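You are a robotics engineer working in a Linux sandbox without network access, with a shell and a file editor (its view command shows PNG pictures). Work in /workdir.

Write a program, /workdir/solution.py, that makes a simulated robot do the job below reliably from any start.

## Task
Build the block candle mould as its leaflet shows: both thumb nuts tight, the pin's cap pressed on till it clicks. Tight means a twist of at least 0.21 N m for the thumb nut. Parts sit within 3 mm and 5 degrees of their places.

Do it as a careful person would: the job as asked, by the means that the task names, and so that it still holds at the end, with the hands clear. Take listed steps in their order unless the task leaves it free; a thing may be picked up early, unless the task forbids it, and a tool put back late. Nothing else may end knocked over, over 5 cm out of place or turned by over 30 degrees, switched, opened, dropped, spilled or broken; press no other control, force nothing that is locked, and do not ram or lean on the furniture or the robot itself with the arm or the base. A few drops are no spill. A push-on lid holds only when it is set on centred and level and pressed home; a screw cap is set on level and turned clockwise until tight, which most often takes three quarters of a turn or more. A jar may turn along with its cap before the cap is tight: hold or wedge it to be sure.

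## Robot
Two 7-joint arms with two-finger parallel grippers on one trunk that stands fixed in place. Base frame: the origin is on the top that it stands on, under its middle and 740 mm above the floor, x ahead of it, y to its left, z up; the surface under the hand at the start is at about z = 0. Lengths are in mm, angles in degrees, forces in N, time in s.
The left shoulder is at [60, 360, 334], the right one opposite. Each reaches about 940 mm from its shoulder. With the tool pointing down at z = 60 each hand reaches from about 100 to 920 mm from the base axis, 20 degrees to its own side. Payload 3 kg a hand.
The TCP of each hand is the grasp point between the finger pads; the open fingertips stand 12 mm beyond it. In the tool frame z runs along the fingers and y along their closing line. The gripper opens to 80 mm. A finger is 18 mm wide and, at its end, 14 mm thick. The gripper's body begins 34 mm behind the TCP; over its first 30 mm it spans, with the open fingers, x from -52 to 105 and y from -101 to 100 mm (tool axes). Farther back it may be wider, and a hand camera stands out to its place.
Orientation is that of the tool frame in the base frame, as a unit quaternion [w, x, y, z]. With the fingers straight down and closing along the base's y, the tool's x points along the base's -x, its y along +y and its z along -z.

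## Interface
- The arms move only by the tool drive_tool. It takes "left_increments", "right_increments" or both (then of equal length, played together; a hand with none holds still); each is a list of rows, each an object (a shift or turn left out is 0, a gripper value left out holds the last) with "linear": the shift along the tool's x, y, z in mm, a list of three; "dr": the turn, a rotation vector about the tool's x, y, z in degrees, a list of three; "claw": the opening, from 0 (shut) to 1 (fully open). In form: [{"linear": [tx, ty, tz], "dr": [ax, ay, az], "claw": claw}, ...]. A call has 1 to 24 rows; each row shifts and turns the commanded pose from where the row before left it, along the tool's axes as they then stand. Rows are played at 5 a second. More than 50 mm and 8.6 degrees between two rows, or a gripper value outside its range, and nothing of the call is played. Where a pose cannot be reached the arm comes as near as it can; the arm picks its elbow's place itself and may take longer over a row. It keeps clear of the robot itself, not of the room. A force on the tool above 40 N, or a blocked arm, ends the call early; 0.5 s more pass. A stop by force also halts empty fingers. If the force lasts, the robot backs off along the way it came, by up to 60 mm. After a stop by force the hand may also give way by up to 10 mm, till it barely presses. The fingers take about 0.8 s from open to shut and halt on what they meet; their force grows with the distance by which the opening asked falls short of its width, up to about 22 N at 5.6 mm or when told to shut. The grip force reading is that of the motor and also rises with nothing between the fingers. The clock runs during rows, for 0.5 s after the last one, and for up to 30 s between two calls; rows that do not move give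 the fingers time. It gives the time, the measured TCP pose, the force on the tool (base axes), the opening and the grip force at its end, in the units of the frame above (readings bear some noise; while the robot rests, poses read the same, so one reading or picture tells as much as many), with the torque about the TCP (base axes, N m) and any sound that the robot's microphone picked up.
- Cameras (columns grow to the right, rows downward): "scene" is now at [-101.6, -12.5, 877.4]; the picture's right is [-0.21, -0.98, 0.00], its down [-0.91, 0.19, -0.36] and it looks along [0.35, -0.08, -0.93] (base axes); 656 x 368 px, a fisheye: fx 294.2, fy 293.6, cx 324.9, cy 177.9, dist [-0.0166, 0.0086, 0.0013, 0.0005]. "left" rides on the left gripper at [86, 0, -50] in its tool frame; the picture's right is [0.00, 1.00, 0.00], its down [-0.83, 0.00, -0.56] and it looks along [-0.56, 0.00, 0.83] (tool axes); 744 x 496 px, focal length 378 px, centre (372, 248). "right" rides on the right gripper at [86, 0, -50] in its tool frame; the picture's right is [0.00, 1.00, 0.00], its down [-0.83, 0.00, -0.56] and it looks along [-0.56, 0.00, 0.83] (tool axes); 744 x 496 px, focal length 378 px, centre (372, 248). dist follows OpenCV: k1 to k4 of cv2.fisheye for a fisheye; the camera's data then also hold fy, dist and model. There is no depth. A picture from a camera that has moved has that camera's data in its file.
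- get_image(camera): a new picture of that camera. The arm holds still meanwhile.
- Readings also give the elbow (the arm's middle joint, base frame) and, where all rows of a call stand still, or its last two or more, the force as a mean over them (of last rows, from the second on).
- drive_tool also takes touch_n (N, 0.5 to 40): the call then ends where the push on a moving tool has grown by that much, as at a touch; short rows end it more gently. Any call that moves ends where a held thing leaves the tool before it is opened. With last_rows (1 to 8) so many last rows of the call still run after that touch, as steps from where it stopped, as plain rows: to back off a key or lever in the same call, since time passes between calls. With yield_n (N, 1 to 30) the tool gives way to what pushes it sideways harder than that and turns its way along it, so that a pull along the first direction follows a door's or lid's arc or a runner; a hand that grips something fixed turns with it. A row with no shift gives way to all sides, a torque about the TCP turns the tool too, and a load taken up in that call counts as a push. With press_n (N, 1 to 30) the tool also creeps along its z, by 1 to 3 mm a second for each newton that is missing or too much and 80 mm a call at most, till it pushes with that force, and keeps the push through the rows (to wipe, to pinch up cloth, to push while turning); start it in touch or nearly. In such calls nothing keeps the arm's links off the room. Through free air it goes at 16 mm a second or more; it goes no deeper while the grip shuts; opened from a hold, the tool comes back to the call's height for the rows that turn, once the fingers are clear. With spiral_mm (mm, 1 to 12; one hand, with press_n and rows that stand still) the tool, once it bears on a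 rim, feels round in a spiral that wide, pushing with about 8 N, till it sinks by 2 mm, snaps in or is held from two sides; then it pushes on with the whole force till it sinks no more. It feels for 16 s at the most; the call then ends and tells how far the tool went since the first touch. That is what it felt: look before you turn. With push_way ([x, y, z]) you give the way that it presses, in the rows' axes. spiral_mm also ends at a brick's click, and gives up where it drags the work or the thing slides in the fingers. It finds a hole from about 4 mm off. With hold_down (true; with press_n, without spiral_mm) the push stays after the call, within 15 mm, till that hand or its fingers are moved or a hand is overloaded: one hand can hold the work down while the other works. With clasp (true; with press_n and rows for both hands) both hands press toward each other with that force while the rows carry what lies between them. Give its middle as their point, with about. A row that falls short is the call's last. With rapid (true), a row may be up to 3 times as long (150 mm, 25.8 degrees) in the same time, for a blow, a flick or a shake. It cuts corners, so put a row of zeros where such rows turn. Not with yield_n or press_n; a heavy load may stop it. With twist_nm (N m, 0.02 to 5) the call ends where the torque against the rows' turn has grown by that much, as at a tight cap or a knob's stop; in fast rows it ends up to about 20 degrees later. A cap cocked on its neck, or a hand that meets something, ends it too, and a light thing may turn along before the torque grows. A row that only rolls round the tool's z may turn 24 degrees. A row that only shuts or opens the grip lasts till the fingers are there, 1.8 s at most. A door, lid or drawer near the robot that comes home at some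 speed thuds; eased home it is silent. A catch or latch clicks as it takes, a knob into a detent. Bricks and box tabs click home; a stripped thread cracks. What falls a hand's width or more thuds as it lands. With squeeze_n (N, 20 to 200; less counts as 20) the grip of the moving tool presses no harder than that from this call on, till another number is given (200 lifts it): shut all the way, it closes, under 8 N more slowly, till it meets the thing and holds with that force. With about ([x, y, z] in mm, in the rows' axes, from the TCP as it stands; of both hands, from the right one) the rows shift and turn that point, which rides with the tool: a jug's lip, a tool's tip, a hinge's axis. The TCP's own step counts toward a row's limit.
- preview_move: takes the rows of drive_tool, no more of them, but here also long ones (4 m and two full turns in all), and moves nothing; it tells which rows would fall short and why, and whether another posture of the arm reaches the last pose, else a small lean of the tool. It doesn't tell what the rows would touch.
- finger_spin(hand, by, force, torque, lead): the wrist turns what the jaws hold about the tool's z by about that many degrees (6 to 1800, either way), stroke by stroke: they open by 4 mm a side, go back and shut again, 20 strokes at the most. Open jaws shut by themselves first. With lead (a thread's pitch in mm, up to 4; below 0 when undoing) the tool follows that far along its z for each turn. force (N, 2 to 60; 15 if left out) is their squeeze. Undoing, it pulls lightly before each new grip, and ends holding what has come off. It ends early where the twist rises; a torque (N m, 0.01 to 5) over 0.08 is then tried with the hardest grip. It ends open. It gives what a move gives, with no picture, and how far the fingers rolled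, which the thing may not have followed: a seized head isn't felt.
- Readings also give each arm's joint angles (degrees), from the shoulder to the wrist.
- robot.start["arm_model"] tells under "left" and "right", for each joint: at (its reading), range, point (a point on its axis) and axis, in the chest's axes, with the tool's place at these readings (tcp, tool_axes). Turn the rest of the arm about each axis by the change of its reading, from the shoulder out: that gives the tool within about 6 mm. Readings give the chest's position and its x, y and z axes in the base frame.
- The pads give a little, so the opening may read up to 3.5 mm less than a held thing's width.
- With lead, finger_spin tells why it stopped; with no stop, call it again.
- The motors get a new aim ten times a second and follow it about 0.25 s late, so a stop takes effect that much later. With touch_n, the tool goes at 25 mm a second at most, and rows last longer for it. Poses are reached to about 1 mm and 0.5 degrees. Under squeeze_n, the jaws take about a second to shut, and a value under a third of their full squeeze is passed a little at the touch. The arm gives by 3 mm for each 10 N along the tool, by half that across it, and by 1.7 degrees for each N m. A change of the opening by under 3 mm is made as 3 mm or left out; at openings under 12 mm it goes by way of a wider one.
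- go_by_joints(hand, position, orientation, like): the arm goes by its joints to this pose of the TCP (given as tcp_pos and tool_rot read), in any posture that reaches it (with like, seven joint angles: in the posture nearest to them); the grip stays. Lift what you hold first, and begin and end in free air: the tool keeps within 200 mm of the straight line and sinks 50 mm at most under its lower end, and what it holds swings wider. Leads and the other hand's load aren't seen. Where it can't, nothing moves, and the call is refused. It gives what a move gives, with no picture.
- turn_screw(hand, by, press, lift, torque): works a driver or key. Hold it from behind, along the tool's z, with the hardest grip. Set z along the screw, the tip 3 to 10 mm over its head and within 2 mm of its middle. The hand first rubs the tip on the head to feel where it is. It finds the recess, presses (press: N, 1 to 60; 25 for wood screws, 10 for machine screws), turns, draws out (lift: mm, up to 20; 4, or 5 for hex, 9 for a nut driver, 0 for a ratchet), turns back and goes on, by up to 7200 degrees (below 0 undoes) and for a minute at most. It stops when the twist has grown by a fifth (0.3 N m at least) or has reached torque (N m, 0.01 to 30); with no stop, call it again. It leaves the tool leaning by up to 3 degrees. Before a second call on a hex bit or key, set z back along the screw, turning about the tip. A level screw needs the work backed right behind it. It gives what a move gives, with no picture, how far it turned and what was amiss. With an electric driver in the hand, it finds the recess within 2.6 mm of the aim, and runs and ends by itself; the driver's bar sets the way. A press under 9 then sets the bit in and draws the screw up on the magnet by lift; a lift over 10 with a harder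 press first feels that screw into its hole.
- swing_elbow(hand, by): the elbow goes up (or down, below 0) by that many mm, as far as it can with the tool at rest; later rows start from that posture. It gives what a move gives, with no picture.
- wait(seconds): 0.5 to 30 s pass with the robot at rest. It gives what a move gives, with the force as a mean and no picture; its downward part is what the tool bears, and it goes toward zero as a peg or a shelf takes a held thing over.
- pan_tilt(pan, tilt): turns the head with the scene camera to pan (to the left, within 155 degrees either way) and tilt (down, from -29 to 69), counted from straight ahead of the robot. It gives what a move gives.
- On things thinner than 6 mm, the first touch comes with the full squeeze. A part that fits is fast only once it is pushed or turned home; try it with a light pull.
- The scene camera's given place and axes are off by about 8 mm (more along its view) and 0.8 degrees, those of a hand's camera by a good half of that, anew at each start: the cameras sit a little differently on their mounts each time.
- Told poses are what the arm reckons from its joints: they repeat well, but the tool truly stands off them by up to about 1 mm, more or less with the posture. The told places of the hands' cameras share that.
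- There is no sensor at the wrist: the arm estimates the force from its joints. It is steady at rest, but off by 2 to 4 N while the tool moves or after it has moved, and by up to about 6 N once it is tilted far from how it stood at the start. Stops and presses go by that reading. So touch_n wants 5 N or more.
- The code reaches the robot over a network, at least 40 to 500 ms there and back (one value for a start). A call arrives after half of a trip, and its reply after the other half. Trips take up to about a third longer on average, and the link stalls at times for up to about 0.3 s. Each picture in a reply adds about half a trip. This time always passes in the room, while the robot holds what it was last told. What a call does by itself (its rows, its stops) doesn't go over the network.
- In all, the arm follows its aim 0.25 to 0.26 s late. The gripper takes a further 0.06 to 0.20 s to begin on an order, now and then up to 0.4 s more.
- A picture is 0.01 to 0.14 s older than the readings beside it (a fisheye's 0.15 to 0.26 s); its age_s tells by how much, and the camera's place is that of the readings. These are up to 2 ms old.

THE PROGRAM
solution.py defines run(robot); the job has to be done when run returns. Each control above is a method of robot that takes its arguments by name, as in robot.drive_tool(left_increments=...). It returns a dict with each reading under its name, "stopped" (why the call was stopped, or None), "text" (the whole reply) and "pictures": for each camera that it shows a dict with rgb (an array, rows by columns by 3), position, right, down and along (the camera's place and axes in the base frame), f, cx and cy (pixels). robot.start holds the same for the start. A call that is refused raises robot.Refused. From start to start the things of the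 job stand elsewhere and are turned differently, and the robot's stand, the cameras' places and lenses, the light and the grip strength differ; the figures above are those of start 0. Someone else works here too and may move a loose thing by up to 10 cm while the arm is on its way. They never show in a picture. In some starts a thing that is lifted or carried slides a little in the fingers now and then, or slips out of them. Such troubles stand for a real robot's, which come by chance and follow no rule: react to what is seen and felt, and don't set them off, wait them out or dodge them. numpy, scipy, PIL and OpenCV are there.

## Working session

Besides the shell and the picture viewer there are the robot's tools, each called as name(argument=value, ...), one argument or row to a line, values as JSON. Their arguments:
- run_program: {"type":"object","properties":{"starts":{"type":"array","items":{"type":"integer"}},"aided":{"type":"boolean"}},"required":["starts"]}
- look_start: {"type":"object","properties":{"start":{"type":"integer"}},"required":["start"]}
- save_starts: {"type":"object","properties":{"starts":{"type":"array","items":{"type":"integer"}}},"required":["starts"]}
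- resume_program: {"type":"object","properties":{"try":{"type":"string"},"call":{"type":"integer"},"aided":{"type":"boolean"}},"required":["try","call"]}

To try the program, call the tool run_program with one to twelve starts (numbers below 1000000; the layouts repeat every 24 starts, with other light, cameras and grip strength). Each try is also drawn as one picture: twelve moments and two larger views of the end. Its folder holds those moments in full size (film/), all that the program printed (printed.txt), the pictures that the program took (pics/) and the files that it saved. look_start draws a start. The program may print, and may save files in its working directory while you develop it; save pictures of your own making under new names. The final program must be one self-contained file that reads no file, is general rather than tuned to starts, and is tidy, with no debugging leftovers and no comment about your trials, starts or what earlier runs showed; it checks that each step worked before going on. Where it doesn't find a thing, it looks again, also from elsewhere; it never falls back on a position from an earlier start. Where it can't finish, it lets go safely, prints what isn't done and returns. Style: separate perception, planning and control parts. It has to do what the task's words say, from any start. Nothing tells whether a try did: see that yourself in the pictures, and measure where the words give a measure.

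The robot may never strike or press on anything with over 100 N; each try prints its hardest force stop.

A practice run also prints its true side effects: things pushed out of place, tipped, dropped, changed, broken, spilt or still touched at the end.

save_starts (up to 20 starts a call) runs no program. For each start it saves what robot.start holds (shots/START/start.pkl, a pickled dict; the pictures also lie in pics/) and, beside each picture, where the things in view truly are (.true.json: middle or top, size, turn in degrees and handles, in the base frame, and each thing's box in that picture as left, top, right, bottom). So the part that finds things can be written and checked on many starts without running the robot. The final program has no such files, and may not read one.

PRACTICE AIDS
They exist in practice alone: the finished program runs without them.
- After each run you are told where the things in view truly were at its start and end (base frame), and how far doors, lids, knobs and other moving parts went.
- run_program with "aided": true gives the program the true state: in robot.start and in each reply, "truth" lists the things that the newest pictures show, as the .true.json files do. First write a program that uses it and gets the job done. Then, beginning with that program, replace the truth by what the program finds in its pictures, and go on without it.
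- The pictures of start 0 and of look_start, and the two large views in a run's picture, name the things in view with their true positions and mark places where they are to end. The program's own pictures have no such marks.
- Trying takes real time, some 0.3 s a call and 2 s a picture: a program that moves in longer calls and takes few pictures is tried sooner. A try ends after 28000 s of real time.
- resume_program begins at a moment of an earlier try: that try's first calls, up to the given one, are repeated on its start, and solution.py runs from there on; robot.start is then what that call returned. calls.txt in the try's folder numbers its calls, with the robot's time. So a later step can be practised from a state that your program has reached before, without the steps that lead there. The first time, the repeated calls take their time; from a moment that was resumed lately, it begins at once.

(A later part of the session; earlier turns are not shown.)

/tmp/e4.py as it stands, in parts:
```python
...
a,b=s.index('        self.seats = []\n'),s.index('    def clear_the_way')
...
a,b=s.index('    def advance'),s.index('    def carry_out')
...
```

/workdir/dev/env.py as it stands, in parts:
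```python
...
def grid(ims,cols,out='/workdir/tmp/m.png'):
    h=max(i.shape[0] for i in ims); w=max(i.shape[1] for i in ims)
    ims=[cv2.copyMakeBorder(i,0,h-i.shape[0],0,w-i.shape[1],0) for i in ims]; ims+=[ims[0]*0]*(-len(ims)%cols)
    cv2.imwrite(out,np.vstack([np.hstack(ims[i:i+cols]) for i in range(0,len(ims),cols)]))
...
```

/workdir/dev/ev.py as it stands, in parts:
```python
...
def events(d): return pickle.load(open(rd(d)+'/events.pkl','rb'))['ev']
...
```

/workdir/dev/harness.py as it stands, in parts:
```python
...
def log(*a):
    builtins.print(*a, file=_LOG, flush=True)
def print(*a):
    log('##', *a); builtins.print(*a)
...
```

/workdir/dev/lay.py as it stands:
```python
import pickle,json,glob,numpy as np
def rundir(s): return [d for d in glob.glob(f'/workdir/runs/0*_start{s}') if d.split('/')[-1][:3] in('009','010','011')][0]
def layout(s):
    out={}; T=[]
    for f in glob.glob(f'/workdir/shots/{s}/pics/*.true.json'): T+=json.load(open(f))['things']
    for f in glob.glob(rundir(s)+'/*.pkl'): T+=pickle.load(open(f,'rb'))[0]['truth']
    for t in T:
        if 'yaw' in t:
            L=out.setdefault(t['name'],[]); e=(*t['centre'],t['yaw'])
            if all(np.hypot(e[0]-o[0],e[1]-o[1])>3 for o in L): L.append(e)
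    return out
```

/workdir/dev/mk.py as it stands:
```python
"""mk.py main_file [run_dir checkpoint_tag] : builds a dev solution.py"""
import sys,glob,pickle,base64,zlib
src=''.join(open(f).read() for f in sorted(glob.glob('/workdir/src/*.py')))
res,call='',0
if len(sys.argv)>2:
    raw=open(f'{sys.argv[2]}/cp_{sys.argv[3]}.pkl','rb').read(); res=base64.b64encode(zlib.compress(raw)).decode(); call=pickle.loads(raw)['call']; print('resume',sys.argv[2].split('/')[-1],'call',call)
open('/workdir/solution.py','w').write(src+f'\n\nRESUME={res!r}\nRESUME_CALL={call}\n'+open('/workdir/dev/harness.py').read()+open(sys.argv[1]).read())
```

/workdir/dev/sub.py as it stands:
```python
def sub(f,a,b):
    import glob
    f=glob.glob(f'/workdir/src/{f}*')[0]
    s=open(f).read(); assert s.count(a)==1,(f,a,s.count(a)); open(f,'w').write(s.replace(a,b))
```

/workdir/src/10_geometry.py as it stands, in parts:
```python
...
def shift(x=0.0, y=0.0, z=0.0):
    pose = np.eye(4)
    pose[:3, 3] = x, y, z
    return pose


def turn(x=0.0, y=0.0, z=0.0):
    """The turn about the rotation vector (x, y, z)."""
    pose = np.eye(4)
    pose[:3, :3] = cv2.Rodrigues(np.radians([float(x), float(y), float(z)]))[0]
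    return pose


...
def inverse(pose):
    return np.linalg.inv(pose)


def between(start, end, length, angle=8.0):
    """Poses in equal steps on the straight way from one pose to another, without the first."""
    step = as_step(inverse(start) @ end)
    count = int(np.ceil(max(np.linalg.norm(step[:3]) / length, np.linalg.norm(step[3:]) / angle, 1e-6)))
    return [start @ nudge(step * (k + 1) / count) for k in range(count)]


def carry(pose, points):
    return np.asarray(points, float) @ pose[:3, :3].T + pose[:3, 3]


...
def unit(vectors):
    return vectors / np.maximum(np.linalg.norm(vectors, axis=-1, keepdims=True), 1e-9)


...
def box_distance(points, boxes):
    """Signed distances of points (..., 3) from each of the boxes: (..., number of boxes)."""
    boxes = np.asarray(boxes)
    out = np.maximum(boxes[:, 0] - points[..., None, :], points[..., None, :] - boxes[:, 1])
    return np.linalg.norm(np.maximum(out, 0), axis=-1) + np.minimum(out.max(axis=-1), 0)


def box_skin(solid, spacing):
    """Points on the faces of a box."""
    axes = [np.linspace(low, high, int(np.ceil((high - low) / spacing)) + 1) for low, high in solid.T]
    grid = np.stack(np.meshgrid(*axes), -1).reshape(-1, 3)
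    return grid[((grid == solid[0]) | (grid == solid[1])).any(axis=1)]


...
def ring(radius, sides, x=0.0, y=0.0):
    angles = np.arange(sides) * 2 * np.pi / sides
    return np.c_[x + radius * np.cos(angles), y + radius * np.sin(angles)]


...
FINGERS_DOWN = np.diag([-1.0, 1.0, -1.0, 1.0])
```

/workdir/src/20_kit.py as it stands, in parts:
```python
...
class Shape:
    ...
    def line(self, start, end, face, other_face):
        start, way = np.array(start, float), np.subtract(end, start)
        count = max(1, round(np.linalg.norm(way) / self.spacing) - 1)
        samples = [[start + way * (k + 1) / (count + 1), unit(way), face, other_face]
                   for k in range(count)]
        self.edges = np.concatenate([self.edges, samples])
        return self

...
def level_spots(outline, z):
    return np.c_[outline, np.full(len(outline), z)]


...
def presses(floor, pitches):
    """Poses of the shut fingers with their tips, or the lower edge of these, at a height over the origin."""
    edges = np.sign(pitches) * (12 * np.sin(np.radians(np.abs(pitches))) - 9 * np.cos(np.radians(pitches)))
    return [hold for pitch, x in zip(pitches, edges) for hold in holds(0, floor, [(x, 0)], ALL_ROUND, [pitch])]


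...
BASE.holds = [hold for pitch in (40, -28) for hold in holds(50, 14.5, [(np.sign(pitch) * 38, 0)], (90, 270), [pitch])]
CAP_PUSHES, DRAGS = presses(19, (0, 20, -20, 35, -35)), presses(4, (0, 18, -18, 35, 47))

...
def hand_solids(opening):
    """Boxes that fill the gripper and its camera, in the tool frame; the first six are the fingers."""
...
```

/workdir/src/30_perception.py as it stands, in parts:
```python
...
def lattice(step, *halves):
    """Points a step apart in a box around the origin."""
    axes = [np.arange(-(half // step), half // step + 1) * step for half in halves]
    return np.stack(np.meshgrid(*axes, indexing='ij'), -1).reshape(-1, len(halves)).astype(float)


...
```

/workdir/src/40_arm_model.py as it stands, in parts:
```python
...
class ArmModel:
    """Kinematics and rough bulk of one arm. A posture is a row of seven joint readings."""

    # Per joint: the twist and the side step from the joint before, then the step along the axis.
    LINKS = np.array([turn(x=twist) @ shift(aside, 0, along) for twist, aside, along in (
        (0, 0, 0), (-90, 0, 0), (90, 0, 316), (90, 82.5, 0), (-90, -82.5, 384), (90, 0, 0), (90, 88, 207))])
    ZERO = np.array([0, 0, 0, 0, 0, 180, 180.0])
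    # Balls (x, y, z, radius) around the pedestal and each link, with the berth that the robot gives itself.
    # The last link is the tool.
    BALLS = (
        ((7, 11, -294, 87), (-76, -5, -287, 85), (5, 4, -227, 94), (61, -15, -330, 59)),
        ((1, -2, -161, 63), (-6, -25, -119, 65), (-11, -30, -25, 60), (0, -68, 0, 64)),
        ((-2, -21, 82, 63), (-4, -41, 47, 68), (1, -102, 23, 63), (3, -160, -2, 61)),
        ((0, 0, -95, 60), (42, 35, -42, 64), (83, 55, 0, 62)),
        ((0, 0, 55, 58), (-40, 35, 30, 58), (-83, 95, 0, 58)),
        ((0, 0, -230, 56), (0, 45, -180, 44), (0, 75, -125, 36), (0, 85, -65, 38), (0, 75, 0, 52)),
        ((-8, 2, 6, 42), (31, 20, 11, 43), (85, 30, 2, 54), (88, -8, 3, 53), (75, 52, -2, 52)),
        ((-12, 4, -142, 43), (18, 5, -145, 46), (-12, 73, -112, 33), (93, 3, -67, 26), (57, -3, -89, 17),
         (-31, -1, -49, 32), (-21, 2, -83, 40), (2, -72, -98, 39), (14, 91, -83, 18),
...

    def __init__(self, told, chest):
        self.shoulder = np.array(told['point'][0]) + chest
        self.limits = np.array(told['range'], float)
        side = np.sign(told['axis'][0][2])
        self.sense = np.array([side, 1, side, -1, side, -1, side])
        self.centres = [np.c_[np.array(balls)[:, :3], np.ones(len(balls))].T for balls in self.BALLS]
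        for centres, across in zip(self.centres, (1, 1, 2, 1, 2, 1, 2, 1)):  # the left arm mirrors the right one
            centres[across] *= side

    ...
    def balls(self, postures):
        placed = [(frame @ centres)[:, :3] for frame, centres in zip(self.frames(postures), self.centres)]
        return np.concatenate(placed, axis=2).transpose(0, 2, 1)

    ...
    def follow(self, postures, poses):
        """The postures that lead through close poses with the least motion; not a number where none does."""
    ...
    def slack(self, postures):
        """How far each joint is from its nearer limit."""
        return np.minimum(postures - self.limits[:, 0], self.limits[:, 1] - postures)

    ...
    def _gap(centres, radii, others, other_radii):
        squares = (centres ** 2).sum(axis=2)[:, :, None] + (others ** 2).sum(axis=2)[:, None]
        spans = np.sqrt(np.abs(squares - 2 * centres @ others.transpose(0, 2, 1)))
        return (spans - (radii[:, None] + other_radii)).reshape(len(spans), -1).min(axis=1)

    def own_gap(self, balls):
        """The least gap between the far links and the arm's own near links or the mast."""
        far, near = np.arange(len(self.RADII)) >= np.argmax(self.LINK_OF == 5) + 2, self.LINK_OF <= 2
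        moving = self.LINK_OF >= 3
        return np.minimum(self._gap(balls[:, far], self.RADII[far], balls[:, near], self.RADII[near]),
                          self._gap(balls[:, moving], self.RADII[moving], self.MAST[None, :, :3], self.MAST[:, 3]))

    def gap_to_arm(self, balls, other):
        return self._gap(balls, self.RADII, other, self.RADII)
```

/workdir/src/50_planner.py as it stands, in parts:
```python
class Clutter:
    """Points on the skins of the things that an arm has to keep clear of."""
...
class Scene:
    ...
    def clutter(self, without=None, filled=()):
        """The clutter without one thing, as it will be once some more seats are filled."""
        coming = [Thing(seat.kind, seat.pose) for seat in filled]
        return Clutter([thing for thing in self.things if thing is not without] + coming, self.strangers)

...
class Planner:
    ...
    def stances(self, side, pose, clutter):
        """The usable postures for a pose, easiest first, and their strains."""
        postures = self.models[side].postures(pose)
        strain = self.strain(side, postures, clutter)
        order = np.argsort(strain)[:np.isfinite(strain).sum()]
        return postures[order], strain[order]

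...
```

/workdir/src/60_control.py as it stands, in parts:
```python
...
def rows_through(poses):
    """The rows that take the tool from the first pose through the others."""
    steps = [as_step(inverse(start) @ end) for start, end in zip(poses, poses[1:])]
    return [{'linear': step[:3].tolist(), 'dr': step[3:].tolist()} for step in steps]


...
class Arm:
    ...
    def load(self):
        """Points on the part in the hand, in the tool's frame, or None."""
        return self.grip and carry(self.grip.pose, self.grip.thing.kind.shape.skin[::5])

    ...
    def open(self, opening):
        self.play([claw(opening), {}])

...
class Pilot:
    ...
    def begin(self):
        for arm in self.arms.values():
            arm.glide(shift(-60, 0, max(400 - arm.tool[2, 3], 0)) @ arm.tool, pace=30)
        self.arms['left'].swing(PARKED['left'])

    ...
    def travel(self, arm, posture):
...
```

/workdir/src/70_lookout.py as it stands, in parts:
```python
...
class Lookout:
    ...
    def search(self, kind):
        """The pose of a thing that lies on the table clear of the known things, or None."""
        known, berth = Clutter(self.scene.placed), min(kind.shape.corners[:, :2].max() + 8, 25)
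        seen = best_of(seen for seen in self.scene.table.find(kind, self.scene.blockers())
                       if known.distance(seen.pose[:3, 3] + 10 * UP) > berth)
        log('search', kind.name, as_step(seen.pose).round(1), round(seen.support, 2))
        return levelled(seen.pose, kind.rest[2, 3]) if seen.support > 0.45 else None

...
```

```bash
cd /workdir
cat > dev/m_ped.py <<'E'
def dev_main(b, st):
    P, pilot = b.planner, b.pilot
    rng = np.random.default_rng(int(abs(b.link.readings['right_tcp_pos'][0]) * 10))
    pilot.begin()
    b.scene.strangers = np.concatenate([lattice(20, 260, 700, 0) + [420, -200, 140]])
    room, empty = b.scene.clutter(), Clutter([])
    data = []
    def pose(a, r, z, pitch, skew, roll=0):
        return shift(60, -360) @ turn(z=a) @ shift(r, 0, z) @ turn(z=skew + 180 * (pitch < 0)) @ FINGERS_DOWN @ turn(y=pitch) @ turn(x=roll)
    for side, count in (('right', 16), ('left', 16)):
        arm = b.arms[side]; model = arm.model; done = 0
        for _ in range(400):
            if done == count: break
            a0 = rng.uniform(-110, 110) if side == 'right' else rng.uniform(-50, 110)
            p0 = rng.choice([45, 45, 45, -20]) if side == 'right' else rng.choice([-20, -20, 40])
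            s0 = rng.normal(0, 25)
            gate = pose(a0, 300, 330, p0, s0)
            qs, strain = P.stances(side, gate, room)
            qs = qs[strain < 3]
            if not len(qs): continue
            q = qs[rng.integers(len(qs))]
            tests = []
            for _ in range(120):
                a, skew = a0 + rng.normal(0, 12), s0 + rng.normal(0, 22)
                pitch = rng.choice([rng.uniform(35, 58), rng.uniform(35, 58), rng.uniform(60, 95)]) if p0 > 0 else -rng.uniform(1, 38)
                z = rng.choice([rng.uniform(14, 35), rng.uniform(14, 35), rng.uniform(35, 150)])
                poses = [pose(a, 280, 140, pitch, skew)] + [pose(a, r, z, pitch, skew) for r in [250, 220] + list(range(200, 79, -6))]
                way = [x for u, v in zip([gate] + poses[:2], poses[:3]) for x in between(u, v, 15, 5)] + poses[3:]
                chain = model.follow(q[None], way)[:, 0]
                if np.isnan(chain).any(): continue
                gaps = P.gaps(side, chain, empty)[:, :2].min(axis=1)
                k = np.argmax(gaps < -15) if gaps.min() < -15 else len(gaps)
                if k > len(way) - 20 and model.slack(chain[:k]).min() > 5:
                    tests.append((poses, (a, pitch, z, skew)))
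                if len(tests) == 12: break
            if len(tests) < 6: continue
            try:
                pilot.travel(arm, q)
            except Trouble as t:
                continue
            done += 1
            for k, (poses, key) in enumerate(tests):
                if k % 4 == 0: arm.open(rng.choice([0, 34, 44, 62]))
                text = b.link.call('preview_move', **{f'{side}_increments': rows_through([arm.tool, *poses])})['text']
                data.append(dict(side=side, q=arm.posture, tool=arm.tool, poses=poses, text=text, key=key, opening=arm.opening, other=b.arms['left' if side == 'right' else 'right'].posture))
            pickle.dump(dict(data=data, start=b._start), open('self.pkl', 'wb'))
    print(len(data))
E
python3 dev/mk.py dev/m_ped.py
```

```text
(no output)
```

run_program(
  starts=[0,2],
  aided=true,
)

```text
start 0: the program ran to its end; ended at 422 s after 555 calls; force stops 0; side effects: none; picture: runs/050_start0/film.png
truly, at the start (base frame, mm): mould base middle [145.0, -137.0, 69.0], turned -6.0 degrees; mould pad middle [361.0, -83.0, 7.0], turned 97.0 degrees; corner post middle [461.0, 119.0, 55.0], turned -88.0 degrees; corner post middle [462.0, 69.0, 55.0], turned -88.0 degrees; corner post middle [411.0, 117.0, 55.0], turned -88.0 degrees; corner post middle [412.0, 67.0, 55.0], turned -88.0 degrees; fluted mould wall middle [362.0, 90.0, 48.0], turned -88.0 degrees; fluted mould wall middle [324.0, 89.0, 48.0], turned -88.0 degrees; smooth mould wall middle [286.0, 87.0, 48.0], turned -88.0 degrees; smooth mould wall middle [248.0, 86.0, 48.0], turned -88.0 degrees; top frame middle [395.0, -331.0, 17.0], turned -77.0 degrees; centring bar middle [310.0, -351.0, 16.0], turned -77.0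 degrees; thumb nut middle [325.0, -185.0, 7.0], turned 170.0 degrees; light switch rocker middle [785.0, -300.0, 453.0], turned to 7.0 degrees (shut -7.0, open 7.0); white interlocking candle middle [405.0, 198.0, 17.0], turned -85.0 degrees; brown interlocking candle middle [405.0, 290.0, 17.0], turned -96.0 degrees
truly, at the end (base frame, mm): mould base middle [145.0, -137.0, 69.0], turned -6.0 degrees; mould pad middle [361.0, -83.0, 7.0], turned 97.0 degrees; corner post middle [461.0, 119.0, 55.0], turned -88.0 degrees; corner post middle [462.0, 69.0, 55.0], turned -88.0 degrees; corner post middle [411.0, 117.0, 55.0], turned -88.0 degrees; corner post middle [412.0, 67.0, 55.0], turned -88.0 degrees; fluted mould wall middle [362.0, 90.0, 48.0], turned -88.0 degrees; fluted mould wall middle [324.0, 89.0, 48.0], turned -88.0 degrees; smooth mould wall middle [286.0, 87.0, 48.0], turned -88.0 degrees; smooth mould wall middle [248.0, 86.0, 48.0], turned -88.0 degrees; top frame middle [395.0, -331.0, 17.0], turned -77.0 degrees; centring bar middle [310.0, -351.0, 16.0], turned -77.0 degrees; thumb nut middle [325.0, -185.0, 7.0], turned 170.0 degrees; thumb nut middle [226.0, -461.0, 7.0], turned -147.0 degrees
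truly, parts that move: light switch rocker turns from -7 (shut) to 7 (open) degrees: 7 at the start, 7 to 7 on the way, 7 at the end
376
Not done: nothing is built.

start 2: the program ran to its end; ended at 421 s after 549 calls; force stops 0; side effects: none; picture: runs/050_start2/film.png
truly, at the start (base frame, mm): mould base middle [385.0, -112.0, 69.0], turned 91.0 degrees; mould pad middle [167.0, -217.0, 7.0], turned -82.0 degrees; corner post middle [456.0, 151.0, 55.0], turned -86.0 degrees; corner post middle [460.0, 101.0, 55.0], turned -86.0 degrees; corner post middle [406.0, 147.0, 55.0], turned -86.0 degrees; corner post middle [410.0, 97.0, 55.0], turned -86.0 degrees; fluted mould wall middle [359.0, 118.0, 48.0], turned -86.0 degrees; fluted mould wall middle [321.0, 115.0, 48.0], turned -86.0 degrees; smooth mould wall middle [283.0, 112.0, 48.0], turned -86.0 degrees; smooth mould wall middle [245.0, 110.0, 48.0], turned -86.0 degrees; top frame middle [393.0, -332.0, 17.0], turned -80.0 degrees; centring bar middle [306.0, -347.0, 16.0], turned -80.0 degrees; thumb nut middle [156.0, -146.0, 7.0], turned -146.0 degrees; thumb nut middle [284.0, -118.0, 7.0], turned -96.0 degrees; mould leaflet middle [628.0, -55.0, 133.0], turned -92.0 degrees; light switch rocker middle [785.0, -250.0, 453.0], turned to 7.0 degrees (shut -7.0, open 7.0)
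truly, at the end (base frame, mm): mould base middle [385.0, -112.0, 69.0], turned 91.0 degrees; mould pad middle [167.0, -217.0, 7.0], turned -82.0 degrees; corner post middle [456.0, 151.0, 55.0], turned -86.0 degrees; corner post middle [460.0, 101.0, 55.0], turned -86.0 degrees; corner post middle [406.0, 147.0, 55.0], turned -86.0 degrees; corner post middle [410.0, 97.0, 55.0], turned -86.0 degrees; fluted mould wall middle [359.0, 118.0, 48.0], turned -86.0 degrees; fluted mould wall middle [321.0, 115.0, 48.0], turned -86.0 degrees; smooth mould wall middle [283.0, 112.0, 48.0], turned -86.0 degrees; smooth mould wall middle [245.0, 110.0, 48.0], turned -86.0 degrees; top frame middle [393.0, -332.0, 17.0], turned -80.0 degrees; centring bar middle [306.0, -347.0, 16.0], turned -80.0 degrees; thumb nut middle [156.0, -146.0, 7.0], turned -146.0 degrees; thumb nut middle [284.0, -118.0, 7.0], turned -96.0 degrees
truly, parts that move: light switch rocker turns from -7 (shut) to 7 (open) degrees: 7 at the start, 7 to 7 on the way, 7 at the end
370
Not done: nothing is built.
```

```bash
cd /workdir; cat > tmp/p2.py <<'E'
exec(open('/workdir/dev/env.py').read())
import re
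out=[]
for run in glob.glob('/workdir/runs/050*')+glob.glob('/workdir/runs/049*'):
    D=pickle.load(open(run+'/self.pkl','rb')); s0=D['start']
    M={h:ArmModel(s0['arm_model'][h],np.array(s0['chest position'])) for h in('left','right')}
    for d in D['data']:
        m=re.search(r'\(row (\d+): ([^;]*); short by ([\d.]+) mm and ([\d.]+) degrees; ([^)]*)',d['text']); mod=M[d['side']]
        if not m or int(m[1])<4: print(d['side'],np.round(d['key']),d['text'][:150]); continue
        k=int(m[1])-1; p=d['poses'][k]; back=unit(d['poses'][k-1][:3,3]-p[:3,3]); p=shift(*back*float(m[3]))@p
        way=[x for a,b in zip([d['tool']]+d['poses'][:k],d['poses'][:k]+[p]) for x in between(a,b,10,3)]
        q=mod.follow(d['q'][None],way)[-1]
        o='left' if d['side']=='right' else 'right'
        out.append(dict(side=d['side'],pose=p,q=q[0],why=m[2],short=float(m[3]),other=d['other'],opening=d.get('opening',d['key'][1]),key=d['key'],own=mod.own_gap(mod.balls(q))[0],arm=mod.gap_to_arm(mod.balls(q),M[o].balls(d['other']))[0],sh=M['right'].shoulder))
pickle.dump((out,s0),open('/workdir/tmp/ped.pkl','wb'))
print(Counter((o['side'],o['why']) for o in out)); print({tuple(o['sh']) for o in out}); print(np.percentile([o['short'] for o in out],[5,50,95]))
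for side in ('right','left'):
    g=np.array([min(o['own'],o['arm']) for o in out if o['side']==side and 'body' in o['why'] or 'other' in o['why'] and o['side']==side]); print(side,len(g),np.nanpercentile(g,[1,5,25,50,75,95,99]))
E
python3 tmp/p2.py | tail -22 | cut -c1-220
```

```text
right [-91.  81.  17.  19.] every row is in reach
right [-90.  68.  15.   1.] every row is in reach
right [ 83.  54.  30. -38.] right hand would fall short: row 2, 16, 17, 18, 19, 20, 21, 22, 23, 24 (row 2: the arm would meet the robot's body; short by 11.0 mm and 0.0 degrees; 
right [ 81.  42.  21. -25.] right hand would fall short: row 2, 15, 16, 17, 18, 19, 20, 21, 22, 23, 24 (row 2: the arm would meet the robot's body; short by 13.0 mm and 0.0 degre
right [ 50.  95.  15. -68.] every row is in reach
right [-15.  77.  15.  12.] every row is in reach
right [78. 56. 15. -1.] right hand would fall short: row 2, 3, 19, 20, 21, 22, 23, 24 (row 2: the arm would meet the robot's body; short by 39.0 mm and 0.0 degrees; no clear 
right [ 79.  48.  16. -17.] right hand would fall short: row 2, 3, 16, 17, 18, 19, 20, 21, 22, 23, 24 (row 2: the arm would meet the robot's body; short by 19.0 mm and 0.0 degree
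right [ 81.  35.  15. -20.] right hand would fall short: row 2, 12, 13, 14, 15, 16, 17, 18, 19, 20, 21, 22, 23, 24 (row 2: the arm would meet the robot's body; short by 16.0 mm a
right [ 78.  37.  14. -12.] right hand would fall short: row 2, 13, 14, 15, 16, 17, 18, 19, 20, 21, 22, 23, 24 (row 2: the arm would meet the robot's body; short by 9.0 mm and 0.
right [85. 41. 50. -0.] right hand would fall short: row 1, 2, 3, 4, 5, 6, 12, 13, 14, 15, 16, 17, 18, 19, 20, 21, 22, 23, 24 (row 1: the arm would meet the robot's body; sho
left [ 43.  89.  16. -19.] every row is in reach
left [101.  -4.  24. -26.] left hand would fall short: row 2, 3, 4, 5, 6, 7, 8, 9, 10, 11, 12, 13, 14, 15, 16, 17, 18, 19, 20, 21, 22, 23, 24 (row 2: the arm would meet the robo
left [ 38.  83.  17. -28.] every row is in reach
left [ 35. -15. 119.  -2.] left hand would fall short: row 3, 4, 5, 6, 7, 8, 9, 10, 11, 12, 13, 14, 15, 16, 17, 18, 19, 20, 21, 22, 23, 24 (row 3: the arm would meet the other a
left [ 83.  94. 103. -15.] left hand would fall short: row 2, 3, 4, 5, 6, 7, 8, 9, 10, 11, 12, 13, 14, 15, 16, 17, 18, 19, 20, 21, 22, 23, 24 (row 2: the arm would meet the robo
left [ 85. -22.  20. -25.] left hand would fall short: row 2, 9, 10, 11, 12, 13, 14, 15, 16, 17, 18, 19, 20, 21, 22, 23, 24 (row 2: the arm would meet the robot's body; short by
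Counter({('right', "the arm would meet the robot's body"): 494, ('left', "the arm would meet the robot's body"): 270, ('left', 'the arm would meet the other arm'): 81, ('right', 'joint 4, 7 at its end (1 is at the should
{(np.float64(60.1), np.float64(-360.0), np.float64(333.8)), (np.float64(60.0), np.float64(-360.0), np.float64(333.9))}
[3. 6. 8.]
right 494 [-44.92 -33.11 -20.34 -10.37  -3.93   0.91   5.53]
left 351 [-40.38 -32.43 -12.72  -4.37  -0.14   3.71  10.37]
```

```bash
cd /workdir; cat > tmp/p3.py <<'E'
exec(open('/workdir/dev/env.py').read())
out,s0=pickle.load(open('/workdir/tmp/ped.pkl','rb'))
ims=[]
for lo,hi in ((-120,-60),(-60,-20),(-20,20),(20,60),(60,120)):
    im=np.full((900,330,3),255,np.uint8)
    for o in out:
        if 'body' not in o['why'] and 'other' not in o['why']: continue
        for k,sol in enumerate(hand_solids(o['opening'])[:9]):
            pts=carry(o['pose'],box_skin(sol,7))-[60,-360,0]; a=np.degrees(np.arctan2(pts[:,1],pts[:,0])); r=np.hypot(pts[:,0],pts[:,1])
            if r.min()>160: continue
            col=(0,0,255) if k<6 else (0,160,0) if k==6 else (255,0,0) if k==7 else (200,0,200)
            m=(a>lo)&(a<hi)&(r<160)
            for rr,z in zip(r[m],pts[m,2]):
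                y,x=int(840-3*z),int(3*(rr-50))
                if 0<=y<900 and 0<=x<330: im[y,x]=col
    for r in range(60,160,20): cv2.line(im,(3*(r-50),0),(3*(r-50),12),0); cv2.putText(im,str(r),(3*(r-50)-10,25),0,.4,0)
    for z in range(0,280,20): cv2.putText(im,str(z),(0,840-3*z),0,.4,0)
    ims.append(im)
grid(ims,5)
E
python3 tmp/p3.py
```

```text
(no output)
```

View /workdir/tmp/m.png

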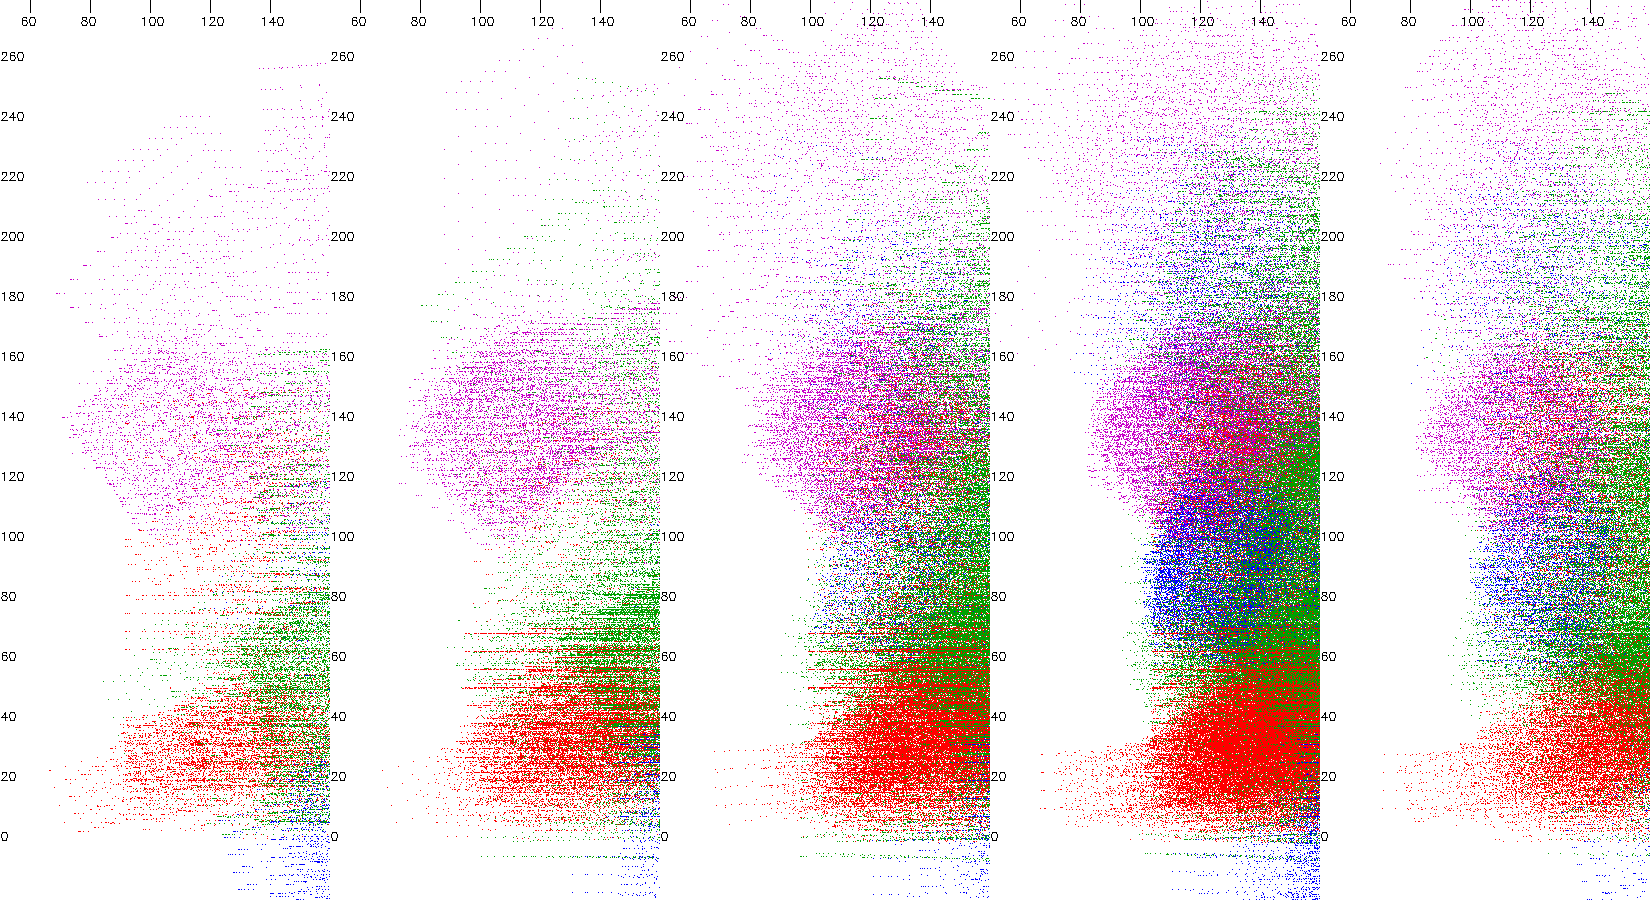

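```bash
cd /workdir; cat > tmp/p4.py <<'E'
import pickle,numpy as np,glob,re
for d in sorted(glob.glob('/workdir/runs/04[0128]_*')):
    try: T=pickle.load(open(d+'/events.pkl','rb'))['truth']
    except Exception: continue
    if not T: continue
    L=open(d+'/log.txt').read().splitlines()
    for name in ('thumb nut','pin cap','mould pad','centring bar','top frame','mould base'):
        seen=[]
        for n,t in T:
            if t['name']==name:
                p=np.array(t.get('middle',t.get('top')))
                for s in seen:
                    if np.linalg.norm(s[0]-p)<12: s[2]=n; break
                else: seen.append([p,n,n])
        low=[s for s in seen if s[0][2]<(20 if name!='mould base' else 75)]
        k=2 if name=='thumb nut' else 1
        if len(low)>k:
            first=next((int(re.match(r'\d+',x)[0]) for i,l in enumerate(L) if l.startswith('MOVE '+name.split()[-1]) for x in L[i:i+4] if re.match(r'\d+ ',x)),None)
            print(d[-12:],name,'first move call',first,[(tuple(int(v) for v in s[0][:2]),s[1],s[2]) for s in low[:4]])
E
python3 tmp/p4.py 2>&1 | cut -c1-200
```

```text
Traceback (most recent call last):
  File "/workdir/tmp/p4.py", line 13, in <module>
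    if np.linalg.norm(s[0]-p)<12: s[2]=n; break
                      ~~~~^~
TypeError: unsupported operand type(s) for -: 'NoneType' and 'NoneType'
```

```bash
cd /workdir; python3 -c "
import pickle
T=pickle.load(open('runs/048_start223/events.pkl','rb'))['truth']; print(T[0])"; 
```

```text
(1, {'name': 'mould base', 'centre': [260.0, -130.0, 69.0], 'size': [190.0, 112.0, 138.0], 'yaw': 27.0, 'tilt': 0, 'foot_top_z': [0.0, 138.0]})
```

```bash
cd /workdir; sed -i "s/t.get('middle',t.get('top'))/t['centre']/" tmp/p4.py; python3 tmp/p4.py 2>&1 | cut -c1-200
```

```text
/040_start10 mould pad first move call 35 [((178, -341), 1, 50), ((140, 199), 61, 79)]
/040_start15 mould pad first move call 60 [((166, -415), 6, 100), ((141, 159), 113, 127), ((92, 218), 128, 168)]
/040_start15 mould base first move call None [((326, -393), 1, 46), ((340, -398), 47, 49), ((353, -402), 50, 826)]
/040_start20 thumb nut first move call 60 [((472, -444), 1, 70), ((74, -685), 6, 650), ((240, -642), 82, 707)]
/040_start20 mould base first move call None [((308, -413), 1, 46), ((320, -421), 47, 49), ((331, -429), 50, 802)]
/040_start22 thumb nut first move call 626 [((217, -362), 1, 703), ((235, -201), 1, 638), ((373, -369), 739, 740), ((340, -1), 750, 778)]
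s/040_start3 thumb nut first move call 551 [((263, -265), 1, 715), ((221, -59), 1, 558), ((186, -121), 559, 594), ((201, -83), 604, 632)]
s/040_start3 pin cap first move call 41 [((467, -96), 1, 51), ((141, -20), 63, 774)]
s/040_start4 mould base first move call None [((322, -411), 1, 46), ((334, -414), 47, 306)]
s/040_start6 pin cap first move call 34 [((305, -204), 6, 44), ((691, -1164), 55, 55), ((757, -1197), 56, 545)]
s/040_start7 mould pad first move call 40 [((181, -280), 1, 52), ((499, -422), 65, 83)]
s/040_start8 thumb nut first move call 39 [((397, -75), 1, 51), ((158, -198), 1, 696), ((500, -384), 63, 642)]
s/040_start8 pin cap first move call 744 [((415, -166), 6, 753), ((416, -92), 754, 792)]
/041_start11 mould pad first move call 39 [((144, -197), 1, 169), ((190, -154), 56, 86)]
/041_start20 mould pad first move call 66 [((134, -567), 6, 78), ((211, -619), 84, 117)]
/041_start20 mould base first move call None [((308, -413), 1, 46), ((320, -422), 47, 49), ((330, -429), 50, 802)]
/042_start12 thumb nut first move call None [((207, -232), 1, 146), ((143, -565), 6, 151), ((260, -205), 147, 151)]
048_start217 mould pad first move call 41 [((57, -568), 6, 53), ((142, 141), 65, 83)]
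048_start220 thumb nut first move call 134 [((185, -351), 6, 147), ((128, -591), 6, 920), ((140, 203), 160, 781)]
048_start220 mould pad first move call 167 [((451, -461), 1, 181), ((218, -660), 191, 211)]
048_start220 mould base first move call None [((322, -411), 1, 46), ((333, -416), 47, 86), ((349, -421), 87, 125), ((363, -425), 126, 1173)]
048_start223 thumb nut first move call 811 [((236, -364), 1, 819), ((215, -415), 6, 858), ((161, -347), 820, 1164), ((579, -441), 863, 927)]
048_start223 mould pad first move call 39 [((180, -280), 1, 51), ((440, -161), 63, 96), ((360, -200), 146, 173), ((499, -427), 221, 247)]
048_start226 mould pad first move call 35 [((178, -341), 1, 48), ((140, 201), 60, 79)]
048_start231 mould base first move call None [((326, -393), 1, 46), ((340, -397), 47, 50), ((353, -401), 51, 85), ((369, -407), 86, 106)]
048_start232 mould pad first move call 39 [((227, -415), 6, 53), ((460, -19), 67, 85)]
048_start235 thumb nut first move call 612 [((260, -415), 1, 690), ((185, -240), 1, 650), ((146, -310), 651, 919), ((273, -415), 692, 728)]
048_start236 thumb nut first move call 93 [((472, -444), 1, 103), ((74, -685), 6, 637), ((241, -638), 116, 785)]
048_start236 mould base first move call None [((308, -413), 1, 45), ((320, -420), 46, 51), ((331, -428), 52, 84), ((340, -437), 85, 972)]
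048_start238 pin cap first move call 832 [((367, -141), 6, 838), ((362, -203), 839, 872)]
```

```bash
cd /workdir; cat > tmp/p5.py <<'E'
exec(open('/workdir/dev/env.py').read())
out,s0=pickle.load(open('/workdir/tmp/ped.pkl','rb'))
M={h:ArmModel(s0['arm_model'][h],np.array(s0['chest position'])) for h in('left','right')}
out=[o for o in out if ('body' in o['why'] or 'other' in o['why']) and not np.isnan(o['q']).any()]
def rest_gap(o):
    m=M[o['side']]; b=m.balls(o['q']); R=m.RADII; far=np.arange(len(R))>=np.argmax(m.LINK_OF==5)+2; near=(m.LINK_OF<=2)&(m.LINK_OF>0); mv=m.LINK_OF>=3
    ot=M['left' if o['side']=='right' else 'right'].balls(o['other']); k=m.LINK_OF>0
    return m._gap(b[:,far],R[far],b[:,near],R[near])[0], m._gap(b[:,mv],R[mv],m.MAST[None,:,:3],m.MAST[:,3])[0], m._gap(b[:,k],R[k],ot[:,k],R[k])[0]
for o in out:
    o['rest']=rest_gap(o); S=hand_solids(o['opening'])[:9]; sk=[box_skin(s,5) for s in S]
    pts=carry(o['pose'],np.concatenate(sk))-[60,-360,0]; ids=np.concatenate([[min(k,5)]*len(x) for k,x in enumerate(sk)]) if 0 else np.concatenate([[0 if k<6 else k-5]*len(x) for k,x in enumerate(sk)])
    m=(np.hypot(pts[:,0],pts[:,1])<170)&(pts[:,2]>31)&(pts[:,2]<175); o['pts'],o['ids']=pts[m],ids[m]
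use=[o for o in out if len(o['pts']) and min(o['rest'])>-3 and o['key'][-2 if len(o['key'])==5 else 2]<60]
Z=[30,60,100,120,140,175]
def gaps(p,o):
    r=np.hypot(o['pts'][:,0]-p[0],o['pts'][:,1]-p[1]); return r-np.interp(o['pts'][:,2],Z,p[2:8])+np.r_[0,p[8:]][o['ids']]
f=lambda p:np.r_[[gaps(p,o).min() for o in use],0.05*np.diff(p[2:8]),0.02*p[8:]]
r=least_squares(f,[0,5,103,103,103,90,80,62,0,0,0],loss='soft_l1',f_scale=1.5); p=r.x; print(len(out),len(use),p.round(1))
g=np.array([gaps(p,o).min() for o in use]); who=np.array([o['ids'][gaps(p,o).argmin()] for o in use])
for k in range(4): print(['finger','body','box','camera'][k],(who==k).sum(),np.percentile(g[who==k],[1,5,25,50,75,95,99]).round(1))
for o,x in zip(use,g):
    if x>7: print(o['side'],np.round(o['key']),o['opening'],round(x),np.round(o['rest']),o['why'][-10:])
R=np.array([o['rest'] for o in out]); print(np.percentile(R,[1,5,25],axis=0))
low=[o for o in out if min(o['rest'])<0 and o['key'][-2 if len(o['key'])==5 else 2]<40]; print(len(low),[(o['side'][0],*np.round(o['key']).astype(int).tolist(),*np.round(o['rest']).astype(int).tolist()) for o in low[:14]])
E
python3 tmp/p5.py 2>&1 | cut -c1-900 | head -50
```

```text
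844 557 [ 5.6  6.1 95.8 97.1 93.7 67.5 70.8 70.   6.9  0.3 -7.1]
finger 175 [-10.2  -3.5  -0.9  -0.    1.    2.5   5.5]
body 48 [-4.3 -3.6 -1.4  0.   1.8  4.4 11.4]
box 102 [-2.2 -2.1 -1.  -0.1  0.9 40.3 52.7]
camera 232 [-3.2 -2.2 -0.9  0.   0.7  3.5 21.2]
left [ 52. -23.  18.   6.] 0.0 39 [331.  11.   1.]  other arm
left [ 39. -27.  54. -20.] 0.0 54 [348.  18.  -1.]  other arm
left [ 34. -34.  15.   0.] 61.6 14 [355.   4.   2.]  other arm
left [ 32. -27.  17.  -3.] 61.6 31 [355.  18.  -0.]  other arm
left [ 38. -27.  30.   1.] 61.6 38 [345.  21.  -1.]  other arm
left [ 37. -27.  39.  24.] 61.6 53 [338.  23.   7.]  other arm
left [ 40. -24.  28.  10.] 61.6 51 [339.  21.   3.]  other arm
left [ 32. -37.  15. -12.] 61.6 9 [363.  23.  10.]  other arm
left [ 35. -14.  59. -17.] 34.0 15 [289. 178.  27.] bot's body
left [ 52.  -4.  22. -37.] 33.8 7 [265. 116.  21.] bot's body
right [-117.   49.   17.  -21.] 34.0 25 [ 49. 363. 500.] bot's body
right [-125.   52.   32.   -7.] 0.0 30 [ 48. 355. 499.] bot's body
right [-100.   76.   15.   -5.] 0.0 13 [ 48. 344. 506.] bot's body
right [-111.   75.   16.  -15.] 44.0 35 [ 69. 348. 501.] bot's body
right [-78.  47.  28. -56.] 62.4 15 [  9. 162. 417.] bot's body
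right [34. 48. 42. 44.] 0.0 7 [ 36.  50. 275.] bot's body
left [ 73. -10.  58.   7.] 33.6 9 [209.  79.   6.] bot's body
left [ 25. -26.  24.  29.] 61.6 46 [353.  12.   2.]  other arm
left [ 47. -29.  28.  -3.] 0.0 40 [337.  19.   7.]  other arm
left [ 35. -25.  30.   7.] 0.0 53 [345.  20.   7.]  other arm
left [ 47. -24.  23.  30.] 0.0 47 [331.  15.   2.]  other arm
left [ 29. -31.  25.  23.] 62.2 38 [350.  15.  10.]  other arm
[[-19.49 -31.25 -35.09]
 [  9.99 -15.34 -12.25]
 [ 37.71  41.29  37.29]]
93 [('r', 60, 93, 23, -20, 101, -3, 166), ('r', 67, 78, 18, -34, 63, -4, 186), ('r', 32, 40, 20, 43, -13, 158, 351), ('r', -1, 54, 19, 23, 39, -34, 194), ('r', -15, 35, 22, 27, 34, -2, 186), ('r', -19, 48, 19, 55, 52, -24, 196), ('r', 68, 87, 26, -35, 94, -9, 171), ('r', 66, 70, 19, 12, 44, -10, 229), ('r', 59, 37, 35, 4, -13, 108, 312), ('r', -3, 81, 32, 50, 74, -7, 195), ('r', 58, 92, 34, -9, 95, -21, 157), ('r', 39, 82, 30, 15, 86, 0, 180), ('l', 62, -32, 22, 13, 295, -31, 12), ('l', 30, -9, 19, 47, 348, -14, -12)]
```

```bash
cd /workdir; grep -n "class Table" -A95 src/30_perception.py | cut -c1-170
```

```text
419:class Table:
420-    """Where pictures from above show the table top bare, and where something covers it."""
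421-    GRAIN, CORNER, CELLS = 3.0, np.array([-90.0, -870.0]), (250, 460)
422-
423-    def __init__(self, views):
424-        self.views = views
425-        grid = np.dstack([np.indices(self.CELLS).transpose(1, 2, 0) * self.GRAIN + self.CORNER,
426-                          np.zeros(self.CELLS)])
427-        before_robot = (np.abs(grid[..., :2] - [280, -80]) < [200, 380]).all(axis=2)
428-        bare = np.zeros(self.CELLS, np.uint8)
429-        for view in views:
430-            cells = view.cells(grid)
431-            tint = np.log(cv2.blur(view.rgb, (3, 3))[cells] + 1) @ [[-0.5, 0.5], [1, 0], [-0.5, -0.5]]
432-            seen = ~view.blind[cells]
433-            sample = tint[seen & before_robot]
434-            green, warm = np.median(sample[sample[:, 0] > np.percentile(sample[:, 0], 45)], axis=0)
435-            bare |= seen & (np.abs(tint - [1.3 * green, warm]) < [0.78 * green, 0.07]).all(axis=2)
436-        _, labels, stats, _ = cv2.connectedComponentsWithStats(cv2.morphologyEx(bare, cv2.MORPH_OPEN, np.ones((3, 3))))
437-        bare = np.uint8((labels > 0) & (stats[labels, cv2.CC_STAT_AREA] > 1000))
438-        top = cv2.fillConvexPoly(np.zeros_like(bare), cv2.convexHull(cv2.findNonZero(bare)), 1)
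439-        self.points, self.covered = grid[top > 0], grid[top > bare]
440-        self._room = cv2.distanceTransform(bare, cv2.DIST_L2, 5) * self.GRAIN
441-
442-    def room(self, points):
443-        """How far the table is bare around each point."""
444-        cells = np.clip((points[..., :2] - self.CORNER) / self.GRAIN + 0.5, 0, np.subtract(self.CELLS, 1)).astype(int)
445-        return self._room[cells[..., 0], cells[..., 1]]
446-
447-    def strangers(self, clutter):
448-        """Points on whatever covers the table ahead of the robot's feet, away from the known things."""
449-        points = self.covered[(np.abs(self.covered[:, 0] - 320) < 140)]
450-        return points[clutter.distance(points) > 40][::2] + [0, 0, 36]
451-
452-    def find(self, kind, blockers, where=None, yaws=None):
453-        """Sightings of a kind that lies by itself on the table, best first."""
454-        grain = self.GRAIN * (2 if np.ptp(kind.shape.corners, axis=0).max() > 150 else 1)
455-        small = kind.girth < 20  # such a thing may pass for bare table, whose colour it mirrors
456-        where, trials = (self.points if small else self.covered) if where is None else where, []
457-        where = where[((where[:, :2] - self.CORNER) % grain == 0).all(axis=1)]
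458-        rest = shift(*-carry(kind.rest, kind.spots[0])[:2]) @ kind.rest
459-        step = np.degrees(1.5 * grain / np.linalg.norm(carry(rest, kind.shape.skin)[:, :2], axis=1).max())
460-        for yaw in np.arange(*(yaws or (0, kind.period or 1)), step):
461-            pose, shifts = turn(z=yaw) @ rest, where
462-            for spot in () if small else carry(pose, kind.spots):
463-                shifts = shifts[self.room(shifts + spot) <= 2 * self.GRAIN]
464-            shifts = shifts[self._apartness(kind, pose, shifts) >= 0.3]
465-            trials.append((pose, shifts[paint_merit(self.views, kind, pose, shifts) >= 0.45]))
466-        found = []
467-        for pose in likely_poses(self.views, kind.shape, trials, grain, blockers)[:8]:
468-            seen = credit(self.views, kind, fit(self.views, kind.shape, pose, shift(*pose[:3, 3]), LYING, blockers))
469-            alone = self._apartness(kind, seen.pose)[0]
470-            seen.support *= min(1, 0.5 + alone) if kind.girth > 40 else min(1, 0.06 + alone) ** 2
471-            found.append(seen)
472-        return sorted(found, key=lambda seen: -seen.support)
473-
474-    def _apartness(self, kind, pose, shifts=np.zeros((1, 3))):
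475-        """The share of a band around a thing in which the table is bare."""
476-        corners = carry(pose, kind.shape.corners)[:, :2].astype(np.float32)
477-        middle, size, angle = cv2.minAreaRect(corners)
478-        band = cv2.boxPoints((middle, np.add(size, 18), angle))
479-        sides = np.roll(band, -1, axis=0) - band
480-        counts = np.round(16 * np.linalg.norm(sides, axis=1) / np.linalg.norm(sides, axis=1).sum())
481-        band = np.concatenate([corner + np.outer(np.arange(0.5, count) / count, side)
482-                               for corner, side, count in zip(band, sides, counts)])
483-        return (self.room(band + shifts[:, None, :2]) > 0).mean(axis=1)
```

```bash
cd /workdir; cp -r src tmp/src_050; cat > tmp/p6.py <<'E'
exec(open('/workdir/tmp/p5.py').read().split('Z=[')[0])
low=[o for o in use if o['pose'][2,3]<45 and o['pose'][2,2]<-0.5]
for ball in ArmModel.BALLS[0]+((6,6,-270,97),(6,6,-270,90),(6,6,-235,90)):
    c=np.array(ball[:3])+[60,-360,334]; G=[]
    for o in low:
        m=M[o['side']]; b=m.balls(o['q'])[0]; g=np.linalg.norm(b-c,axis=1)-m.RADII-ball[3]; G.append((g[m.LINK_OF==7][:-2].min(),g[-2:].min(),g[(m.LINK_OF>=5)&(m.LINK_OF<7)].min()))
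    print(ball,np.percentile(G,[1,10,50,90],axis=0).T.round().tolist())
E
python3 tmp/p6.py; ls runs/*/self.pkl
```

```text
(7, 11, -294, 87) [[-2.0, 3.0, 31.0, 40.0], [-21.0, -8.0, 8.0, 31.0], [93.0, 117.0, 144.0, 156.0]]
(-76, -5, -287, 85) [[29.0, 63.0, 90.0, 106.0], [16.0, 57.0, 81.0, 106.0], [125.0, 157.0, 198.0, 225.0]]
(5, 4, -227, 94) [[-7.0, -5.0, 0.0, 9.0], [10.0, 18.0, 34.0, 54.0], [45.0, 70.0, 104.0, 125.0]]
(61, -15, -330, 59) [[-7.0, 18.0, 36.0, 73.0], [-34.0, -24.0, 9.0, 54.0], [131.0, 144.0, 160.0, 192.0]]
(6, 6, -270, 97) [[-10.0, -8.0, 9.0, 22.0], [-21.0, -8.0, 7.0, 30.0], [68.0, 93.0, 123.0, 137.0]]
(6, 6, -270, 90) [[-3.0, -1.0, 16.0, 29.0], [-14.0, -1.0, 14.0, 37.0], [75.0, 100.0, 130.0, 144.0]]
(6, 6, -235, 90) [[-5.0, -0.0, 4.0, 14.0], [7.0, 16.0, 32.0, 52.0], [52.0, 78.0, 110.0, 130.0]]
runs/008_start0/self.pkl
runs/035_start0/self.pkl
runs/035_start3/self.pkl
runs/035_start7/self.pkl
runs/049_start0/self.pkl
runs/050_start0/self.pkl
runs/050_start2/self.pkl
```

```bash
cd /workdir; python3 - <<'E'
exec(open('dev/sub.py').read())
sub('40',"((7, 11, -294, 87), (-76, -5, -287, 85), (5, 4, -227, 94), (61, -15, -330, 59)),","((7, 11, -294, 72), (-76, -5, -287, 85), (5, 4, -227, 87)),")
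sub('40',"""
    def __init__(self, told, chest):""","""    # Points on the skin of the space round each pedestal that the robot keeps its hands out of.
    BERTHS = np.concatenate([level_spots(ring(np.interp(z, (100, 120), (97, 75)), 100, 66, y), z)
                             for y in (-354, 354) for z in range(30, 180, 6)])

    def __init__(self, told, chest):""")
sub('40',"return Clutter([thing for thing in self.things if thing is not without] + coming, self.strangers)",
"things = [thing for thing in self.things if thing is not without]\n        return Clutter(things + coming, self.strangers, ArmModel.BERTHS)")
sub('20',"presses(4, (0, 18, -18, 35, 47))","presses(4, (0, 18, -18, 35, 47, 56))")
E
grep -n "class Clutter" -B2 src/*.py | head -5
cat > tmp/p7.py <<'E'
import sys,glob,pickle,time,json,re
for f in sorted(glob.glob(sys.argv[1]+'/*.py')): exec(compile(open(f).read(),f,'exec'))
def log(*a): pass
res=[]
for run in glob.glob('/workdir/runs/035*')+glob.glob('/workdir/runs/050*'):
    D=pickle.load(open(run+'/self.pkl','rb')); s0=D['start']
    M={h:ArmModel(s0['arm_model'][h],np.array(s0['chest position'])) for h in('left','right')}
    B=getattr(ArmModel,'BERTHS',np.zeros((1,3)))
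    for d in D['data']:
        if 'poses' not in d: continue
        m=re.search(r'\(row (\d+): ([^;]*); short by ([\d.]+) mm',d['text']); mod=M[d['side']]
        if not m or not ('body' in m[2] or 'other' in m[2]): continue
        k=int(m[1])-1; P=[d['tool']]+list(d['poses']); p=P[k+1]; p=shift(*unit(P[k][:3,3]-p[:3,3])*float(m[3]))@p
        if float(m[3])>12 and '050' in run: continue
        way=[x for a,b in zip(P[:k+1],P[1:k+1]+[p]) for x in between(a,b,10,3)]
        q=mod.follow(d['q'][None],way)[-1]
        if np.isnan(q).any(): continue
        b=mod.balls(q); g=min(mod.own_gap(b)[0],mod.gap_to_arm(b,M['left' if d['side']=='right' else 'right'].balls(d['other']))[0]-3)+2
        sol=hand_solids(d.get('opening',80)); near=B[np.linalg.norm(B-p[:3,3],axis=1)<300]
        h=(box_distance(carry(inverse(p),near),sol).min(axis=0)-np.where(np.arange(12)<6,.8,4)).min() if len(near) else 99
        res.append((run[-10:-7]=='050',min(g,h)))
res=np.array(res)
for k in (0,1): print(k,(res[:,0]==k).sum(),np.percentile(res[res[:,0]==k,1],[1,5,25,50,75,90,95,99]).round())
E
python3 tmp/p7.py tmp/src_050; python3 tmp/p7.py src
```

```text
src/50_planner.py-1-
src/50_planner.py-2-
src/50_planner.py:3:class Clutter:
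0 1099 [-50. -36. -12.  -4.  -0.   3.   5.  14.]
1 687 [-42. -33. -17.  -7.  -1.   1.   3.  10.]
0 1099 [-50. -36. -12.  -5.  -0.   3.   5.  14.]
1 687 [-39. -27.  -8.  -3.  -1.   1.   4.  11.]Traceback (most recent call last):
  File "<stdin>", line 9, in <module>
  File "<string>", line 4, in sub
AssertionError: ('/workdir/src/40_arm_model.py', 'return Clutter([thing for thing in self.things if thing is not without] + coming, self.strangers)', 0)
```

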